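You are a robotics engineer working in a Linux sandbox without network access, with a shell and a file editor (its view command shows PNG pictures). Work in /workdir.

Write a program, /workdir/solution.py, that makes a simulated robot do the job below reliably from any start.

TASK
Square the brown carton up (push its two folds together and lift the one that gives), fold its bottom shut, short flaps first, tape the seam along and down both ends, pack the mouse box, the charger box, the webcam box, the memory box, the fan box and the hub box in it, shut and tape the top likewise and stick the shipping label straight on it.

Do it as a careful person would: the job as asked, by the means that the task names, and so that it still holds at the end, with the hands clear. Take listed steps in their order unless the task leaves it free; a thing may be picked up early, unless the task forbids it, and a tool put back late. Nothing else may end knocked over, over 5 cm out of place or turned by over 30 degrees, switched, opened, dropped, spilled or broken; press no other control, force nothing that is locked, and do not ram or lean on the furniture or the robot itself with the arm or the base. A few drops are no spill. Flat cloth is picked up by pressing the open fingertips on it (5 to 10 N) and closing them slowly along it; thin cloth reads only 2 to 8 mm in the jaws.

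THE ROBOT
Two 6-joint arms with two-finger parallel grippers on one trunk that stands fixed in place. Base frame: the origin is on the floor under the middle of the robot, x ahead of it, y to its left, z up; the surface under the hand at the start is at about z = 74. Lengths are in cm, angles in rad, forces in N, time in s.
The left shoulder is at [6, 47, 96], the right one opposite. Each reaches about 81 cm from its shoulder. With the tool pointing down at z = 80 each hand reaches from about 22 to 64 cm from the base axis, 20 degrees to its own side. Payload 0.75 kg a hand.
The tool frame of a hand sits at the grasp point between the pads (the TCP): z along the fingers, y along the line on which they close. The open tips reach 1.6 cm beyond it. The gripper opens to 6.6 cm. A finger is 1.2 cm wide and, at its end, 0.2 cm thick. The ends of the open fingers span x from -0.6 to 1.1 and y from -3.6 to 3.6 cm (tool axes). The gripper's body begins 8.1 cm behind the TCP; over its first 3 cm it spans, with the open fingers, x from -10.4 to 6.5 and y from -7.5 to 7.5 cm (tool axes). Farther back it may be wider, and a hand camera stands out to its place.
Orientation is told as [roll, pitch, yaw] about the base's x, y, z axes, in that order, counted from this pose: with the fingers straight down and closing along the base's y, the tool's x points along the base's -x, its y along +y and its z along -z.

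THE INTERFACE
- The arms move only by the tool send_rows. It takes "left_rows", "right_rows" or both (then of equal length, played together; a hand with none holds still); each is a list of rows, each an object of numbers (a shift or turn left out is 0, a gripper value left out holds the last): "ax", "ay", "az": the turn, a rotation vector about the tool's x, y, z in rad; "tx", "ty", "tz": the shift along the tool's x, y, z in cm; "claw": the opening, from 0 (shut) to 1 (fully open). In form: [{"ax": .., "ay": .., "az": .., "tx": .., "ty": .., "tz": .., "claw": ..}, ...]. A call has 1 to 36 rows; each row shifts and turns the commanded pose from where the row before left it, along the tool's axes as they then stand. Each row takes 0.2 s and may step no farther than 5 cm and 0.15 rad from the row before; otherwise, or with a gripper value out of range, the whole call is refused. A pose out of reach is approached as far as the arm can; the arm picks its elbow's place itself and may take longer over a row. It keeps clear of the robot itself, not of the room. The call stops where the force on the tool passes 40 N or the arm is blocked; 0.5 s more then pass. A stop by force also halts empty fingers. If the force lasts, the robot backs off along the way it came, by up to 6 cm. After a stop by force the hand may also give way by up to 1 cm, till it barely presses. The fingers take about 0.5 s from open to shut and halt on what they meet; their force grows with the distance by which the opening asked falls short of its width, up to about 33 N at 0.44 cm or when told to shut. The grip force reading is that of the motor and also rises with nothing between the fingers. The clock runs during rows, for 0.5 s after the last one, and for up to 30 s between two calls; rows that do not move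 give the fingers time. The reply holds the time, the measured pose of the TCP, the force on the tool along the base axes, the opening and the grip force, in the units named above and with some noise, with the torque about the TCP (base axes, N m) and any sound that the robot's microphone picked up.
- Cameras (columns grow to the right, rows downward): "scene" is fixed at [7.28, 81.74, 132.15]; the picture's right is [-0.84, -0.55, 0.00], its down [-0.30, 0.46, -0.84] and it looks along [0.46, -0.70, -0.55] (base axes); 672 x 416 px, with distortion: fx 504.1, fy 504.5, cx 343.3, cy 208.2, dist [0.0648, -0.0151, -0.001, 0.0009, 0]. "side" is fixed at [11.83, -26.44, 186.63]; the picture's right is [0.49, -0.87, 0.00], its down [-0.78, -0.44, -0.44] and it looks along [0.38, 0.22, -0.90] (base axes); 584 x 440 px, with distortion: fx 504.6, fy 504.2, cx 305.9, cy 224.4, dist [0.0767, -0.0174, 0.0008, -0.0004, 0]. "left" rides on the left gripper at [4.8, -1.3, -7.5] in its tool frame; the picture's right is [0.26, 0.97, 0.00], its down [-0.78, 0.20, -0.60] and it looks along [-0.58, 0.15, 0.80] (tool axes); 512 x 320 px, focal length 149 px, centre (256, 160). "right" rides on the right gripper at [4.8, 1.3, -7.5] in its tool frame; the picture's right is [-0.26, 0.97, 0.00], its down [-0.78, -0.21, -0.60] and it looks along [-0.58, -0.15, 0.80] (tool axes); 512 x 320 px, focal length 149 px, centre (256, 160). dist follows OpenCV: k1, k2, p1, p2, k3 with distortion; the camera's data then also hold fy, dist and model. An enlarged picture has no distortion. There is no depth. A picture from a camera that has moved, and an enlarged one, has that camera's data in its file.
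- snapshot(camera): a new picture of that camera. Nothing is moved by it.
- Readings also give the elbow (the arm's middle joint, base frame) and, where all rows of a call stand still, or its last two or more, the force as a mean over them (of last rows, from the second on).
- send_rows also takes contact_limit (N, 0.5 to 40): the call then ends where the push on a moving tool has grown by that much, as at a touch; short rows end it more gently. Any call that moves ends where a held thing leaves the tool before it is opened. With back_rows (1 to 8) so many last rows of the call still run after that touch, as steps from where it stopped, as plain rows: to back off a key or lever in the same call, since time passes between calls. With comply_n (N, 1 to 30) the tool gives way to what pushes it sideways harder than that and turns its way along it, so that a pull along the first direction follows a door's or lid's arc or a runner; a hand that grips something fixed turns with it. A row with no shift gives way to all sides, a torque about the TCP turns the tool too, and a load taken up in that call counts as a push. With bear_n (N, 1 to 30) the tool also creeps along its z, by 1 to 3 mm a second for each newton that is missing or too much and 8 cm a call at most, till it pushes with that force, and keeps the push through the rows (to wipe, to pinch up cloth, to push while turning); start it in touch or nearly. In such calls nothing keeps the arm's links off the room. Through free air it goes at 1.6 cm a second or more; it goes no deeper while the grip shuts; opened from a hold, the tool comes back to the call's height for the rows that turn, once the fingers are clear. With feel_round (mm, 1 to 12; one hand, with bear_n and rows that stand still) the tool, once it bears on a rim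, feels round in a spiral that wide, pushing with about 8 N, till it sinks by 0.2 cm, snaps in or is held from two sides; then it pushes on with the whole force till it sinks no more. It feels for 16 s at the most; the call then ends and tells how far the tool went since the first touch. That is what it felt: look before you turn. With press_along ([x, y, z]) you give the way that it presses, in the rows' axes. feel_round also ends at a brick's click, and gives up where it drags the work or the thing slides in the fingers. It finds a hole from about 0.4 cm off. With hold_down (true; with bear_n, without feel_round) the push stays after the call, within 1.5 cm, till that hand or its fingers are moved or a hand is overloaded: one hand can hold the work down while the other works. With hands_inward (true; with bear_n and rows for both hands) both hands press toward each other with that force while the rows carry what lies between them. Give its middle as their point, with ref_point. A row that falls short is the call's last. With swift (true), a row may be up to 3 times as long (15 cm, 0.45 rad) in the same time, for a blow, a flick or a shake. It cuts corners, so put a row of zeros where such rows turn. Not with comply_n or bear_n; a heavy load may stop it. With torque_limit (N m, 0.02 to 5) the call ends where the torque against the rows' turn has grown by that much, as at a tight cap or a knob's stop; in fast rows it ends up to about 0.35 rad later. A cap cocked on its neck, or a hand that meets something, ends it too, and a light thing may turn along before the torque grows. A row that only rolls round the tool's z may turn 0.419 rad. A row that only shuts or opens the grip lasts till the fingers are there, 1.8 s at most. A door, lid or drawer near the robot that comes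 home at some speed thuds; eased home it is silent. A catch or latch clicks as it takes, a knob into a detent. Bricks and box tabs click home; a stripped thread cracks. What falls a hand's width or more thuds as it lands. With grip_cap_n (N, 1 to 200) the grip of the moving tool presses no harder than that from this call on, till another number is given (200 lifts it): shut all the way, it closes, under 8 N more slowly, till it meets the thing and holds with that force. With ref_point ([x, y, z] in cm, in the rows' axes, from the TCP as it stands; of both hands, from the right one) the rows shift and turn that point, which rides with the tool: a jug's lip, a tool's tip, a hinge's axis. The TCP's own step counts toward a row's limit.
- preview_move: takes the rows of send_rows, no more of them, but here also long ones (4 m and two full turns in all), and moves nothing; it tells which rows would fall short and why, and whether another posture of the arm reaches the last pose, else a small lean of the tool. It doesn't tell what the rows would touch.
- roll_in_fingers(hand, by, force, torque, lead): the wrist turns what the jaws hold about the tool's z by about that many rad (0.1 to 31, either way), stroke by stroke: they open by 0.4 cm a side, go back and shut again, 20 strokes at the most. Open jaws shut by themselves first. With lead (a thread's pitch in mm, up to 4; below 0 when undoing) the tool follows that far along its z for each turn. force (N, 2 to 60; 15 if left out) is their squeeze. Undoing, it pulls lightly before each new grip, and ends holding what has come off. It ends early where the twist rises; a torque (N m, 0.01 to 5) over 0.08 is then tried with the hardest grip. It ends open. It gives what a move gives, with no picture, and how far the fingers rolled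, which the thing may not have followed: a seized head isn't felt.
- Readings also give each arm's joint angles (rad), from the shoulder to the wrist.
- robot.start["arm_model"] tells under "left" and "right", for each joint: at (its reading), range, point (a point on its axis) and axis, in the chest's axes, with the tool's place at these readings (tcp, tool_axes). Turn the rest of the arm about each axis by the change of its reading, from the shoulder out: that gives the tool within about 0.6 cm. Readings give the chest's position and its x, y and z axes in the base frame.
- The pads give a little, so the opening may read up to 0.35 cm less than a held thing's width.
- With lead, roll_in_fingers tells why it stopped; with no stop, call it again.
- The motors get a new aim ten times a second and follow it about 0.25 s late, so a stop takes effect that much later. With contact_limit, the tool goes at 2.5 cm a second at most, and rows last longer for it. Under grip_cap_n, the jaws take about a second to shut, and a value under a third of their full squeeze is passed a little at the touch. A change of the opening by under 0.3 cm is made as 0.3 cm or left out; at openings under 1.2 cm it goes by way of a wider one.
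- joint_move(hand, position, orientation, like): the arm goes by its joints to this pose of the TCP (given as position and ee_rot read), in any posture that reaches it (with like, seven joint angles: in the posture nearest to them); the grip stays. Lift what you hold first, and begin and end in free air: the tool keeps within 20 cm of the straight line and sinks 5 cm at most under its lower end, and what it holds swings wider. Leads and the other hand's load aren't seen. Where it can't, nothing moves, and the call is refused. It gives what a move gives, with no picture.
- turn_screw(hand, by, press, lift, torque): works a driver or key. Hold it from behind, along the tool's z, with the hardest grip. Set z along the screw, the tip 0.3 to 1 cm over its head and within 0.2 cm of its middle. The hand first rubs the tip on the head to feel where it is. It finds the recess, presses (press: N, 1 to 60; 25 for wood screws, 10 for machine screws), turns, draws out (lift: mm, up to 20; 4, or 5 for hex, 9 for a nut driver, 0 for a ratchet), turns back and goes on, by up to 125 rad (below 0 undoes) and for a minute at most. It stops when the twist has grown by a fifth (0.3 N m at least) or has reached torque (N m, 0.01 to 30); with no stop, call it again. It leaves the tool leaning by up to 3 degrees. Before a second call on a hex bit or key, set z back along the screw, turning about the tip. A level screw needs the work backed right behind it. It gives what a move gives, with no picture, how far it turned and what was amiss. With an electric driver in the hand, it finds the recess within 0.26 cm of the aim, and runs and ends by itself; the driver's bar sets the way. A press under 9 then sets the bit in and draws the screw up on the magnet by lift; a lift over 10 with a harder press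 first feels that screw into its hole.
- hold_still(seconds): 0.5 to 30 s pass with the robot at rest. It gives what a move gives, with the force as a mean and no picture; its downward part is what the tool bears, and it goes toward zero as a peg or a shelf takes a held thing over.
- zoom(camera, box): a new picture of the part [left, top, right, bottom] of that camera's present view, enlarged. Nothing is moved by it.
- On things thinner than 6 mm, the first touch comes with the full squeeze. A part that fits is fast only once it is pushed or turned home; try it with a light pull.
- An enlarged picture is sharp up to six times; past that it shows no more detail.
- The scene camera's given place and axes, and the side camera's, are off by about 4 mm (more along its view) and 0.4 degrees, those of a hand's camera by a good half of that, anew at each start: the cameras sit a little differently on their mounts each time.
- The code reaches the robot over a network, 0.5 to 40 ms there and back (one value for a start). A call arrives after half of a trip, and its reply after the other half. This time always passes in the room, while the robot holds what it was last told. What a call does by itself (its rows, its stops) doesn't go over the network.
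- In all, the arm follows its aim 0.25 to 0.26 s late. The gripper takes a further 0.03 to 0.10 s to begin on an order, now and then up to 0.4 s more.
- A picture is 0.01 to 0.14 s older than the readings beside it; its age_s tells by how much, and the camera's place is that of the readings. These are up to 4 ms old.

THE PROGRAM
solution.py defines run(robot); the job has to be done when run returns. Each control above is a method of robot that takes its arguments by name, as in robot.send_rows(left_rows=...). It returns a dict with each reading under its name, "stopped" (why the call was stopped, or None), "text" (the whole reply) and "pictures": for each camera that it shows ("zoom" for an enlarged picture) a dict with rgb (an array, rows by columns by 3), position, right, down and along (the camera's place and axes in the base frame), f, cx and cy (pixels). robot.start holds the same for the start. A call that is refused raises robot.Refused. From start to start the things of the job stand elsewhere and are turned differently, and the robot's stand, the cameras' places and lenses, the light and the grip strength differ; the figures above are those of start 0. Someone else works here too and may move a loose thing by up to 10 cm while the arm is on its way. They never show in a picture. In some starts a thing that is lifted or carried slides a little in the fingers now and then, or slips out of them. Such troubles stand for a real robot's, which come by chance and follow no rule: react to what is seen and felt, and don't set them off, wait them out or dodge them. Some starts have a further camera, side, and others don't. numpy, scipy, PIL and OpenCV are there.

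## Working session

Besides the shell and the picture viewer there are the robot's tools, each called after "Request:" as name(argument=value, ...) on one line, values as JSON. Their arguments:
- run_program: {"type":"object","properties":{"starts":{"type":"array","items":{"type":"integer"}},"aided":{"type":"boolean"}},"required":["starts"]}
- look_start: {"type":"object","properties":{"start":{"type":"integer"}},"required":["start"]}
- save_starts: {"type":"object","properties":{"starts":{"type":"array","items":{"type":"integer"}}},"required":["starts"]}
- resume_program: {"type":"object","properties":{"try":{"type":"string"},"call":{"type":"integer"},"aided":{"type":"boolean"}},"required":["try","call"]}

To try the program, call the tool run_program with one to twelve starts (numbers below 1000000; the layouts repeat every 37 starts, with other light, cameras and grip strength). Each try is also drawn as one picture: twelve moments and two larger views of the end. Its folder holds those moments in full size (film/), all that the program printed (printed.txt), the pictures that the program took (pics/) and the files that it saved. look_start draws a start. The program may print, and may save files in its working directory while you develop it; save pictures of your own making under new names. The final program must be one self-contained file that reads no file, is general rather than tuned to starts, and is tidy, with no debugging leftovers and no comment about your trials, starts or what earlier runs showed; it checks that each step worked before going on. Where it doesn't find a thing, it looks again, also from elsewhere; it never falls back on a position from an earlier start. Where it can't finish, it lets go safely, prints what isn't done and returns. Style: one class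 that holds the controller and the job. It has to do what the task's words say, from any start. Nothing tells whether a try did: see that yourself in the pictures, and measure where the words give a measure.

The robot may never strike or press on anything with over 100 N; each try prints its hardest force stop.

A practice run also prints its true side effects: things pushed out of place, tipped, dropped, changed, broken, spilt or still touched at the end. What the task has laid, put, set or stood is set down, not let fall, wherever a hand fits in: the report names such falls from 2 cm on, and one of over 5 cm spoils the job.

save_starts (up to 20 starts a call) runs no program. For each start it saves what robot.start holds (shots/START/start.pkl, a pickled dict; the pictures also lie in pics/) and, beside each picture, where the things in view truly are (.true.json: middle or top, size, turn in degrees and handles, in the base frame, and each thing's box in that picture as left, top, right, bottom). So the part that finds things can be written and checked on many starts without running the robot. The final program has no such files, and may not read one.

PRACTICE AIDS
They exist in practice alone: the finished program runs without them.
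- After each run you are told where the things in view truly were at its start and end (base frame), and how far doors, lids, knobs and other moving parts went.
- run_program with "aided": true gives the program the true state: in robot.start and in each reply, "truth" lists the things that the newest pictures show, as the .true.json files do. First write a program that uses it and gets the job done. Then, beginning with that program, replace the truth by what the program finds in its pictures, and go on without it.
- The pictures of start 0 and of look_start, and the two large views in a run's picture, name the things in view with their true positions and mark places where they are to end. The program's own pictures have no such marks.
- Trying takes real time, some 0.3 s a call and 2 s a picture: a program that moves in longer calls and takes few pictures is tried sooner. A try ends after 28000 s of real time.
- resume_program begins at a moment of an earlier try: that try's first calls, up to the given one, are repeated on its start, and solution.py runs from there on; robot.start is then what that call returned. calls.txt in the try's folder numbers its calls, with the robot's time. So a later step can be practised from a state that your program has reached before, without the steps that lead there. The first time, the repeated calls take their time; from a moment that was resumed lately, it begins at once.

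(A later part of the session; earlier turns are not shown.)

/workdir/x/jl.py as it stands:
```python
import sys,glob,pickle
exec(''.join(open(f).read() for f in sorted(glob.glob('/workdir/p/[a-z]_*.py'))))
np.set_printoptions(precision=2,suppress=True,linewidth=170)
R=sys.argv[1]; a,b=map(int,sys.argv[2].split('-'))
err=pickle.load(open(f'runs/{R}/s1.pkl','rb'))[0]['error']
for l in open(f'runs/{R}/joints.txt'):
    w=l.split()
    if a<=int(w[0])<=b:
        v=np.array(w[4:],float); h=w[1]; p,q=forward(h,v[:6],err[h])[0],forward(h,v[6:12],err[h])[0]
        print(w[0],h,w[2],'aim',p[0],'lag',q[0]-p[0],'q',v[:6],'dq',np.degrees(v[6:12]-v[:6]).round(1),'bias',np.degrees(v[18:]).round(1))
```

```bash
cd /workdir && cat p/f_look.py
```

```text
    # ------------------------------------------------------------ looking

    def picture(self, camera, box):
        joints = self.joints(camera) if camera in HANDS else None
        hidden = np.vstack([PLATFORM] + [grown(self.arm_solids(hand), .3) for hand in HANDS])
        view = view_of(camera, self.robot.zoom(camera=camera, box=box)['pictures']['zoom'], joints, hidden)
        view.pose = camera_pose(view, self.error[camera])
        view.wood = wood_in(view, grown(self.solids(), 1), self.wood[camera])
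        return view

    def look(self, point, radius, hands=(), fixed=True):
        """Enlarged pictures of what is round the point, from these hands and from the fixed cameras."""
        views = []
        for camera, picture in self.cameras.items():
            if camera in hands or fixed and camera not in HANDS:
                eye, axes = compose(self.at(camera), self.mount[camera]) if camera in HANDS else self.mount[camera]
                local, size = (point - eye) @ axes, vec(*picture['rgb'].shape[1::-1])
                scale = picture['f'] / max(local[2], 1)
                middle, half = local[:2] * scale + (picture['cx'], picture['cy']), radius * scale * vec(1.3, 1)
                low, high = np.clip([middle - half, middle + half], 0, size)
                if local[2] > 1 and (high - low).min() > 12:
                    views.append(self.picture(camera, np.r_[low, high].astype(int).tolist()))
        return views

    def look_around(self):
        """Pictures of the whole table, from the fixed cameras and from many postures of the free hands."""
        free = [hand for hand in HANDS if not self.arm[hand].held]
        self.park(*free)
        views = [view for point in ((48, 38, 76), (62, 3, 82), (48, -36, 76)) for view in self.look(vec(*point), 24)]
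        for hand in free:
            for joints in CALIBRATION_POSTURES * MIRROR[hand]:
                if gap_between(hand_points(self.tool(hand, joints), FULL_OPENING), self.solids()) > 4:
                    self.travel(hand, joints)
                    self.wait(.5)
                    views.append(self.picture(hand, [76, 0, 436, 225]))
            self.park(hand)
        return views

    def peer(self, hand, eyes, point, radius):
        """Pictures of the point from the first of these places that the hand's camera can reach, if there is one."""
        obstacles = self.obstacles(hand)
        for eye, roll in itertools.product(eyes, np.radians((0, 30, -30, 60, -60, 90, -90, 120, -120, 150, -150, 180))):
            axes = axes_from(point - eye, np.cross(point - eye, UP)) @ turn(UP * roll) @ turn(-.35 * AHEAD)
            pose = compose((eye, axes), inverse(self.mount[hand]))
            joints = backward(hand, pose, self.error[hand], margin=.1)
            if joints is not None and gap_between(hand_points(pose, FULL_OPENING), obstacles) > 2:
                self.travel(hand, joints, FULL_OPENING)
                return self.look(point, radius, [hand], fixed=False)
        return []

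    def spot(self, name, item, views, half=None, loose=(), slack=0.):
        """The thing as the views show it, near its place or in a field round that; None if they do not."""
        axes = np.abs(item.pose[1].T)
        freedom = np.r_[axes @ ON_TABLE[:3], axes @ ON_TABLE[3:], [.1 * (i in loose) for i in range(len(item.angles))]]
        match = best_match(item, views, self.solids(name), np.maximum(freedom, .2) if upset(item) else freedom, half)
        if not match:
            return None
        needed = .8 if name == 'carton' else 1.12 if upset(item) else .85 if apart(match.pose, item.pose) < 2 else .97
        return match if match.rating + slack > needed else None

    def spot_fallen(self, name, views, half):
        """The thing however it has come to lie: on the table, or on or in the carton."""
        carton = solids_of(self.things['carton'])

        def supported(match):
            on_table = corners(solids_of(match))[..., 2].min() < TABLE + .5
            return on_table == (gap_between(at_height(match.pose[0], TABLE + .4)[None], carton) > .5)

        matches = filter(None, (self.spot(name, guess, views, half) for guess in falls(self.things[name])))
        return max(filter(supported, matches), key=lambda match: match.rating - .06 * upset(match), default=None)

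    def find(self, name, hands=(), loose=()):
        """Looks where a thing is expected, then round about, then from many places."""
        item = self.things[name]
        ends = corners(solids_of(item)).reshape(-1, 3)
        middle, radius = ends.mean(0), norm(np.ptp(ends, axis=0)) * .45 + 3
        match = (self.spot(name, item, self.look(middle, radius, hands), None, loose)
                 or self.spot(name, item, self.look(middle, radius + 12, hands), (13, 13), loose))
        if not match and name in BOXES:
            match = self.spot_fallen(name, self.look_around(), (35, 60))
        elif not match:
            views = self.look_around()
            matches = (self.spot(name, guess, views, (35, 60), loose) for guess in shearings(item))
            match = max(filter(None, matches), key=lambda match: match.rating, default=None)
        if not match:
            raise RuntimeError(f'the {name} is not to be seen')
        self.things[name] = thing(match.kind, match.pose[0], 0, match.angles, match.pose[1])
        if upset(match):
            raise RuntimeError(f'the {name} box does not lie flat')
        for hand, arm in self.arm.items():
            if arm.held == name:
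                self.hold(hand, name, arm.load)
        return self.things[name]

    def find_fallen(self, name, hand):
        """Looks for a thing that has slipped out of the hand."""
        self.things[name] = falls(self.things[name])[0]
        views = self.look(self.things[name].pose[0], 20, [hand], fixed=False)
        self.park(hand)
        match = self.spot_fallen(name, views + self.look(self.things[name].pose[0], 20), (14, 14))
        if match:
            self.things[name] = thing(name, match.pose[0], axes=match.pose[1])

    def hover(self, name, runs, opening=None):
        """Brings the hands to the first of their poses at a thing, and makes sure that it is there."""
        for _ in range(4):
            before = self.things[name].pose
            for hand, poses in runs.items():
                self.approach(hand, poses, before, opening)
            after = self.find(name, list(runs)).pose
            if apart(before, after) < 2:
                return after
        raise RuntimeError(f'the {name} does not stay in place')

    def close_in(self, hand, name, grasp, opening, height):
        """Brings the open fingers close above their place on a thing, and makes sure that it is still there."""
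        for _ in range(3):
            frame = self.hover(name, {hand: [shifted(grasp, (height + 4) * UP), grasp]}, opening)
            self.move({hand: [shifted(grasp, height * UP)]}, 10, frame)
            self.settle(hand)
            if apart(frame, self.find(name, [hand]).pose) < .6:
                return frame
        raise RuntimeError(f'the {name} does not stay in place')

    def gauge(self, hand, freedom):
        """Looks how the held thing sits in the fingers, between which it may have slid or pivoted."""
        arm = self.arm[hand]
        item, others = self.things[arm.held], self.solids(arm.held)
        radius = norm(np.ptp(corners(solids_of(item)).reshape(-1, 3), axis=0)) / 2 + 3
        views = self.look(item.pose[0], radius, [hand])
        images = [evidence(view, item, others) for view in views]

        def pivoted(angle):
            place, axes = compose(self.at(hand), compose((0 * UP, turn(ACROSS * angle)), arm.grasp))
            match = fit(thing(item.kind, place, axes=axes), views, others, freedom, (2., 1., .5))
            colour = search(match, views, images, 0, [0])[1]
            match.rating = match.quality + colour / 2 - (0 if angle == 0 else .14 if colour > .35 else 9)
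            return match

        match = max(map(pivoted, .09 * np.arange(-5, 6)), key=lambda match: match.rating)
        if match.quality > .5:
            item.pose = match.pose
            self.hold(hand, arm.held, arm.load)

    def learn_table(self, views, solids):
        """Learns the colour that the wood has in each camera, and where it gives way to the white table on the left."""
        for camera in self.cameras:
            colours = [table_colours(view, solids) for view in views if view.camera == camera]
            self.wood[camera] = np.median(np.vstack([255 * WOOD] + colours), 0)
        for view in views:
            view.wood = wood_in(view, solids, self.wood[view.camera])
        images = [balanced(view)[1] for view in views]
        for strip in grid(vec(50, 58, TABLE), 18, 16, 1):
            self.wood_end = strip[0, 1]
            saturation = np.concatenate([sample(image, project(view, strip)[None])[0][in_sight(view, strip, solids)]
                                         for view, image in zip(views, images)])
            if np.sum(saturation < .16) > .7 * len(saturation):
                break

    def survey(self):
        """Calibrates arms and cameras against each other, and finds the things."""
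        for hand in HANDS:
            self.sync(hand)
        self.things = {}
        views = self.look_around()
        rays = matched_rays(views)
        if adjust(views, self.error, rays, (.08, .04, .02, .01, .005, .003)) < 100:
            raise RuntimeError('the cameras share too little to be calibrated')

        def locate(name, guess, half):
            match = self.spot(name, guess, views, half, slack=.2)
            if not match:
                raise RuntimeError(f'the {name} is not to be seen')
            self.things[name] = match

        flat = thing('lying', (40, 8, TABLE), -SQUARE, (np.radians(88), 0, 0, 0, 0))
        self.learn_table(views, grown(solids_of(flat), 4))
        locate('carton', flat, (22, 25))
        self.learn_table(views, grown(self.solids(), 1))
        locate('gun', thing('gun', (44, -32, TABLE + REST_HEIGHT['gun'])), (20, 28))
        locate('feeder', thing('feeder', (52, -46, TABLE + REST_HEIGHT['feeder'])), (26, 24))
        for name in 'mouse', 'webcam', 'memory', 'fan', 'charger', 'hub':
            guess = thing(name, (52, self.wood_end / 2 - 14, TABLE + BOXES[name][2] / 2))
            locate(name, guess, (24, self.wood_end / 2 + 10))
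        for _ in range(2):
            adjust(views, self.error, rays, (.003, .002), list(self.things.values()))
            for name, item in self.things.items():
                self.things[name] = fit(item, views, self.solids(name), np.r_[ON_TABLE, 0 * item.angles], (.6, .4))
        self.things = {name: thing(item.kind, item.pose[0], 0, item.angles, item.pose[1])
                       for name, item in self.things.items()}
        self.lay_out_work()
```

```bash
cd /workdir && ./sm 129 | head -60; grep -n "" runs/129_start430/calls.txt | sed -n 825,850p | cut -c1-250; python3 x/jl.py 129_start430 825-846
```

```text
== 129_start420: STEP 20 take the hands away  call 852 t 1254 real 1117 | END call 852 t 1254 real 1117
   828 MISS feeder feeder [ 53.8 -37.4  81.5] yaw -1.3 q0.69 c-0.04 moved 0.2 | err [-2.3  0.2 -9.8] -2.3 | peel_label:2121
== 129_start421: STEP 20 take the hands away  call 844 t 1220 real 1096 | END call 844 t 1220 real 1096
   815 MISS feeder feeder [ 59.27 -50.04  81.5 ] yaw -27.2 q0.52 c0.01 moved 0.0 | err [ -2.23   1.76 -10.1 ] 1.8 | peel_label:2121
== 129_start422: STEP 20 take the hands away  call 1006 t 1450 real 1251 | END call 1006 t 1450 real 1251
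  STOPPED 506 stopped in row 3 (left hand): the held thing left the tool; the commanded pose is now the measured one
ERROR 9 506 RuntimeError('the arm stopped short (stopped in row 3 (left hand): the held thing left the tool; the commanded pose is now the measured one)') ['pack:1565', 'take_box:1475', 'move:1075', 'heed:965']
   515 MISS fan fan [54.38 51.69 78.4 ] yaw 151.0 q0.67 c0.52 moved 1.0 | err [-0.82 -1.81  1.7 ] 3.0 tilt 90 | <genexpr>:1245 spot_fallen:1246 find_fallen:1276
   515 MISS fan fan [31.7  44.34 79.7 ] yaw -5.8 q0.78 c0.12 moved 22.9 | err [-23.5   -9.16   3.  ] 26.2 tilt 90 | <genexpr>:1245 spot_fallen:1246 find_fallen:1276
   515 MISS fan fan [44.93 55.12 76.52] yaw -60.9 q0.97 c0.13 moved 9.4 | err [-10.27   1.62  -0.18] -28.9 tilt 90 | <genexpr>:1245 spot_fallen:1246 find_fallen:1276
   515 MISS fan fan [55.74 53.79 76.96] yaw 57.0 q0.74 c0.33 moved 3.4 | err [0.54 0.29 0.26] -1.0 tilt 90 | <genexpr>:1245 spot_fallen:1246 find_fallen:1276
== 129_start423: STEP 20 take the hands away  call 836 t 1223 real 1123 | END call 836 t 1223 real 1123
   809 MISS feeder feeder [ 52.14 -36.23  81.5 ] yaw -0.7 q0.47 c0.06 moved 2.1 | err [-3.76  1.37 -9.8 ] -0.7 | peel_label:2121
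== 129_start424: STEP 20 take the hands away  call 866 t 1255 real 1119 | END call 866 t 1255 real 1119
  REFUSED joint_move it found no way there; nothing moved
   841 MISS feeder feeder [ 57.69 -50.3   81.5 ] yaw -4.6 q0.77 c0.01 moved 0.1 | err [-2.61  0.1  -9.8 ] 0.4 | peel_label:2121
== 129_start425: STEP 20 take the hands away  call 839 t 1229 real 1122 | END call 839 t 1229 real 1122
ERROR 9 457 RuntimeError('a pose is out of reach') ['pack:1565', 'take_box:1462', 'close_in:1294', 'hover:1285', 'approach:1170']
   813 MISS feeder feeder [ 54.13 -49.94  81.5 ] yaw 36.0 q0.66 c0.00 moved 0.0 | err [-2.27 -1.54 -9.7 ] -0.0 | peel_label:2121
== 129_start426: STEP 20 take the hands away  call 839 t 1242 real 1125 | END call 839 t 1242 real 1125
   813 MISS feeder feeder [ 43.97 -37.4   81.5 ] yaw -18.1 q0.79 c0.00 moved 0.1 | err [-2.23  1.1  -9.9 ] 0.9 | peel_label:2121
== 129_start427: STEP 20 take the hands away  call 855 t 1242 real 1134 | END call 855 t 1242 real 1134
   829 MISS feeder feeder [ 47.12 -41.1   81.5 ] yaw 28.4 q0.65 c-0.01 moved 0.2 | err [-2.38 -2.   -9.7 ] -1.6 | peel_label:2121
== 129_start428: STEP 20 take the hands away  call 868 t 1250 real 1137 | END call 868 t 1250 real 1137
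   603 MISS mouse mouse [54.29 62.99 75.9 ] yaw 149.2 q0.57 c0.41 moved 2.2 | err [ 2.59 -1.51  0.  ] -0.8 tilt 0 | hover:1286 close_in:1294 take_box:1462
   843 MISS feeder feeder [ 62.42 -38.23  81.5 ] yaw -11.1 q0.55 c-0.30 moved 0.1 | err [-2.98  0.57 -9.8 ] -0.1 | peel_label:2121
== 129_start429: STEP 20 take the hands away  call 860 t 1256 real 1130 | END call 860 t 1256 real 1130
   835 MISS feeder feeder [ 53.53 -52.51  81.5 ] yaw -0.0 q0.73 c0.00 moved 0.1 | err [-2.67 -0.01 -9.9 ] -0.0 | peel_label:2121
== 129_start430: STEP 20 take the hands away  call 1005 t 1432 real 1277 | END call 1005 t 1432 real 1277
  STOPPED 595 stopped in row 3 (left hand): the held thing left the tool; the commanded pose is now the measured one
ERROR 11 595 RuntimeError('the arm stopped short (stopped in row 3 (left hand): the held thing left the tool; the commanded pose is now the measured one)') ['pack:1565', 'take_box:1475', 'move:1075', 'heed:965']
   604 MISS webcam webcam [51.27 41.68 79.5 ] yaw -45.4 q0.54 c0.36 moved 1.2 | err [-0.73 -0.42  3.2 ] 15.6 tilt 0 | <genexpr>:1245 spot_fallen:1246 find_fallen:1276
   604 MISS webcam webcam [50.63 40.72 80.8 ] yaw -60.9 q0.47 c0.35 moved 2.4 | err [-1.37 -1.38  4.5 ] 0.1 tilt 0 | <genexpr>:1245 spot_fallen:1246 find_fallen:1276
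   604 MISS webcam webcam [52.03 42.2  76.05] yaw -58.6 q0.74 c0.59 moved 1.6 | err [ 0.03  0.1  -0.25] 2.4 tilt 0 | <genexpr>:1245 spot_fallen:1246 find_fallen:1276
   604 MISS webcam webcam [51.24 42.15 76.43] yaw -59.9 q0.82 c0.43 moved 1.2 | err [-0.76  0.05  0.13] 1.1 tilt 0 | <genexpr>:1245 spot_fallen:1246 find_fallen:1276
== 129_start431: STEP 20 take the hands away  call 806 t 1231 real 1112 | END call 806 t 1231 real 1112
   780 MISS feeder feeder [ 51.99 -41.07  81.5 ] yaw 14.5 q0.69 c-0.11 moved 0.0 | err [-2.71 -1.17 -9.7 ] -1.5 | peel_label:2121
825:825 1145.0 s send_rows
826:826 1148.0 s send_rows
827:827 1149.5 s send_rows
828:828 1151.8 s send_rows
829:829 1152.7 s send_rows
830:830 1153.6 s send_rows
831:831 1154.5 s send_rows
832:832 1155.5 s send_rows
833:833 1156.6 s send_rows
834:834 1156.6 s zoom
835:835 1156.6 s zoom
836:836 1156.6 s zoom
837:837 1160.5 s send_rows
838:838 1164.2 s send_rows
839:839 1165.5 s send_rows
840:840 1165.5 s zoom
841:841 1165.6 s zoom
842:842 1165.6 s zoom
843:843 1168.2 s send_rows
844:844 1173.8 s send_rows
845:845 1174.5 s send_rows
846:846 1176.0 s send_rows
847:847 1177.9 s send_rows
848:848 1179.5 s send_rows
849:849 1181.2 s send_rows
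850:850 1186.1 s send_rows
825 right move aim [ 27.27  -6.1  103.76] lag [0.09 0.15 1.72] q [0.79 0.08 2.24 2.05 0.98 0.51] dq [ 0.2 -1.2 -0.7  1.4  0.5 -2.4] bias [-0.  0. -0. -0.  0.  0.]
826 right move aim [ 22.25  -6.16 105.75] lag [0.13 0.3  0.69] q [ 0.92 -0.07  2.34  2.14  0.87  0.41] dq [ 0.3  0.1 -0.6  1.4  0.5 -0.8] bias [-0.  0. -0. -0.  0.  0.]
827 right move aim [ 15.63  -6.44 102.96] lag [0.12 0.22 1.19] q [ 1.14 -0.1   2.51  2.47  0.85 -0.21] dq [-0.1 -0.5 -0.8  0.2  0.7 -0.9] bias [-0.  0. -0. -0.  0.  0.]
828 right move aim [ 9.57 -7.05 94.73] lag [-0.13  0.62  1.07] q [ 1.39  0.19  2.65  2.87  1.2  -0.98] dq [ 0.4 -0.2 -1.2  0.2  1.  -3.3] bias [-0.  0. -0. -0.  0.  0.]
829 right settle aim [ 9.57 -7.05 94.73] lag [-0.21  0.01  0.17] q [ 1.39  0.19  2.65  2.87  1.2  -0.98] dq [ 0.3 -0.   0.   0.   0.5 -2.7] bias [-0.3  0.2  1.2 -0.  -0.8  1.6]
830 right settle aim [ 9.57 -7.05 94.73] lag [ 0.05 -0.09 -0.19] q [ 1.39  0.19  2.65  2.87  1.2  -0.98] dq [-0.2  0.1  0.1 -0.3 -0.1 -1.3] bias [-0.5  0.2  1.2 -0.  -1.3  3.3]
831 right settle aim [ 9.57 -7.05 94.73] lag [ 0.19 -0.05  0.06] q [ 1.39  0.19  2.65  2.87  1.2  -0.98] dq [ 0.2 -0.   0.1  1.   0.3 -0.3] bias [-0.4  0.5  1.3  0.2 -1.4  4.6]
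832 right move aim [10.97 -7.04 94.73] lag [ 0.21 -0.1   0.03] q [ 1.33  0.19  2.64  2.8   1.2  -0.96] dq [-0.5  0.2  0.1 -0.3  0.7  0.2] bias [-0.4  0.5  1.2  0.1 -1.3  4.2]
833 right move aim [11.11 -7.03 94.73] lag [ 0.11 -0.06 -0.29] q [ 1.32  0.19  2.64  2.79  1.2  -1.09] dq [-0.2  0.5  0.1  0.   0.2  2.9] bias [-0.3  0.4  1.   0.1 -1.1  3.4]
837 right move aim [11.11 -7.04 97.97] lag [ 0.26 -0.18 -0.54] q [ 1.32  0.04  2.63  2.77  1.05 -1.04] dq [-0.4  0.5  0.3  0.1 -0.   3.2] bias [-0.3  0.3  0.8  0.1 -0.8  2.7]
838 right move aim [11.11 -7.04 94.32] lag [ 0.12 -0.03  0.51] q [ 1.32  0.21  2.64  2.79  1.22 -1.1 ] dq [-0.  -0.7  0.1  0.4  0.2 -1. ] bias [-0.2  0.2  0.6  0.1 -0.6  2.1]
839 right move aim [11.24 -7.03 94.32] lag [-0.   -0.07 -0.18] q [ 1.32  0.21  2.63  2.79  1.22 -1.23] dq [0.2 0.2 0.2 0.4 0.1 1.7] bias [-0.2  0.2  0.5  0.1 -0.5  1.7]
843 right move aim [11.24 -7.03 92.45] lag [0.24 0.22 0.69] q [ 1.32  0.31  2.63  2.79  1.3  -1.25] dq [ 0.  -0.7 -0.3  0.6  0.  -0.7] bias [-0.1  0.2  0.4  0.1 -0.5  1.5]
844 right move aim [11.24 -7.03 86.6 ] lag [0.12 0.38 4.82] q [ 1.32  0.59  2.58  2.81  1.52 -1.32] dq [  0.1 -11.7   1.8   0.2  -7.9   1. ] bias [-0.1  0.1  0.3  0.  -0.3  1. ]
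845 right move aim [11.35 -6.65 91.41] lag [0. 0. 0.] q [ 1.32  0.39  2.61  2.81  1.38 -1.3 ] dq [0. 0. 0. 0. 0. 0.] bias [0. 0. 0. 0. 0. 0.]
846 left move aim [36.05  4.77 87.72] lag [-0.31  0.29 -1.33] q [-0.66  0.46  1.95 -1.8   0.72  0.77] dq [-0.3  0.9  0.4  0.6 -1.  -0.1] bias [0. 0. 0. 0. 0. 0.]
```

```bash
cd /workdir && grep -n "" runs/129_start430/log.txt | grep -n -E "^[0-9]+:.*(83[5-9]|84[0-6]) " | cut -c1-400 | head -40; cat p/d_poses.py | sed -n 95,168p
```

```text
89:89:STEP 11 pack the webcam box  call 583 t 844 real 778
148:148:   836 gauge gun slid [ 0.32  0.08 -0.  ] [ 0.4  1.2 -1.2] w 2.40 | err [-1.46 -0.01 -1.65] 0.5 tilt 88 | gauge_gun:1978 tape_end:2026 tape_seam:2083
149:149:    838 heard: rip
150:150:   842 gauge gun slid [1.06 0.04 0.09] [-1.1  1.4  2.1] w 2.21 | err [-0.25 -0.03 -0.21] 0.3 tilt 89 | gauge_gun:1978 tape_end:2026 tape_seam:2083
151:151:    843 heard: rip
152:152:    845 right hand out of reach, approached as far as the arm can: row 1 (row 1: the arm would meet the robot's body; short by 0.1 cm and 0.052 rad)
153:153:ERROR 16 845 RuntimeError('the arm stopped short (out of reach)') ['tape_seam:2083', 'tape_end:2025', 'move:1075', 'heed:965']

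AT_HANDLE = vec(-4.8, -1.7, 0), DOWNWARD
ROUND_HANDLE = 3.8


def rolling(along, height, tilt, skew=0.):
    """The tape gun, hanging with its roller over the seam; the skew sets in as it tilts back."""
    axes = turn(UP * skew * max(0, tilt - 10) / 50) @ axes_from(-ACROSS, mix(-UP, AHEAD, np.radians(tilt)))
    return vec(along, 0, LID + height) - axes @ ROLLER, axes


def reared(pull, pitch, swing):
    """The tape gun in the axes of its place: raised on its tip, pulled along, and swung round its roll."""
    tip, raised = ROLLER + vec(.65, 0, -2.9), turn(pitch * ACROSS)
    axes = turn(-swing * UP) @ raised
    return tip + pull + raised @ (ROLL - tip) - axes @ ROLL, axes


# The way of the label's near end: off the feeder, and down on the carton round the place of its far edge.
LABEL_EDGE = vec(5.7, -4.05, LID)
PEELING = [vec(along - 4.3, 0, rise)
           for along, rise in ((-4, 7), (-3, 0), (0, 0), (0, 1.1), (.7, 3), (2.5, 7), (4, 13))]
LAYING = [LABEL_EDGE + radius * mix(-AHEAD, UP, np.radians(angle))
          for angle, radius in ((65, 15), (55, 12), (47, 9.8), (35, 9.8), (22, 9.7), (11.5, 9.5))]


def at_label(point, swing):
    """Fingers above and below the near end of a label."""
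    axes = axes_from(mix(AHEAD, -UP, .6), -ACROSS) @ turn(ACROSS * swing)
    return point - TIP * axes[:, 2], axes


def gripping(size, flip, lift, shift, tilt=0., roll=0., skew=0.):
    """Fingers round a box, and their opening; None if they do not fit it so."""
    across = size[(flip + 1) % 2]
    need = across / np.cos(skew) + 1.3 * abs(np.tan(skew)) + 1.6 * abs(np.tan(roll))
    axes = turn(UP * (flip * SQUARE + skew)) @ turn(AHEAD * roll) @ turn(ACROSS * tilt) @ DOWNWARD
    opening = min(FULL_OPENING, need + 1.8)
    height = max(lift, .35 + .6 * abs(axes[2, 0]) + opening / 2 * abs(axes[2, 1]), size[2] - 2.2)
    if need > 6.15 or height + across / 2 * abs(axes[2, 1]) > size[2] - .6:
        return None
    tip = (height - size[2] / 2) * UP - shift * mix(AHEAD, ACROSS, flip * SQUARE)
    return (tip - TIP * axes[:, 2], axes), opening


def awkwardness(lean):
    return np.abs(lean) @ (1, 3, 2)


LEANS = sorted(np.radians(list(itertools.product((0, -12, 12, -24, 24, -35, 35, -45, 45, -52, 52), (0, -8, 8, -15, 15),
                                                 (0, -12, 12, -24, 24)))), key=awkwardness)

# How each box is packed, in this order: where the middle of its bottom comes to lie, the way of its
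# long side, the way that it leans in the hand and by how many degrees, and where it is held (height
# and shift). The low boxes lie at the ends, under the short flaps.
PACKING = {name: SimpleNamespace(place=vec(*place), way=way, out=out, lean=np.radians(lean),
                                 lift=lift, shift=shift, aside=aside)
           for name, place, way, out, lean, lift, shift, aside in (
               ('hub', (6.2, 3.3, 0), ACROSS, AHEAD, 25, 1.1, -2.2, 0),
               ('fan', (7.15, -4, 0), ACROSS, AHEAD, 25, 1.1, 1.3, 0),
               ('memory', (-6.5, -1.5, 0), ACROSS, -AHEAD, 25, .8, 0, 0),
               ('webcam', (0, 5.5, 0), -AHEAD, ACROSS, 15, 3.2, 1.8, -1.2),
               ('mouse', (0, -3.05, -.2), ACROSS, AHEAD, 0, 1.6, 0, 1.4),
               ('charger', (0, -2.5, 3.6), ACROSS, AHEAD, 0, 1.2, 0, 0))}
FLOOR = -4.4


def packed(name):
    """The pose in the carton at which a box is let go: on its inner edge, if it leans."""
    plan, size = PACKING[name], BOXES[name]
    lean = turn(np.cross(plan.out, UP) * plan.lean)
    edge = plan.place + FLOOR * UP - size[1] / 2 * plan.out
    return edge + lean @ (size[1] * plan.out + size[2] * UP) / 2, lean @ turn(UP * heading(plan.way))
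```

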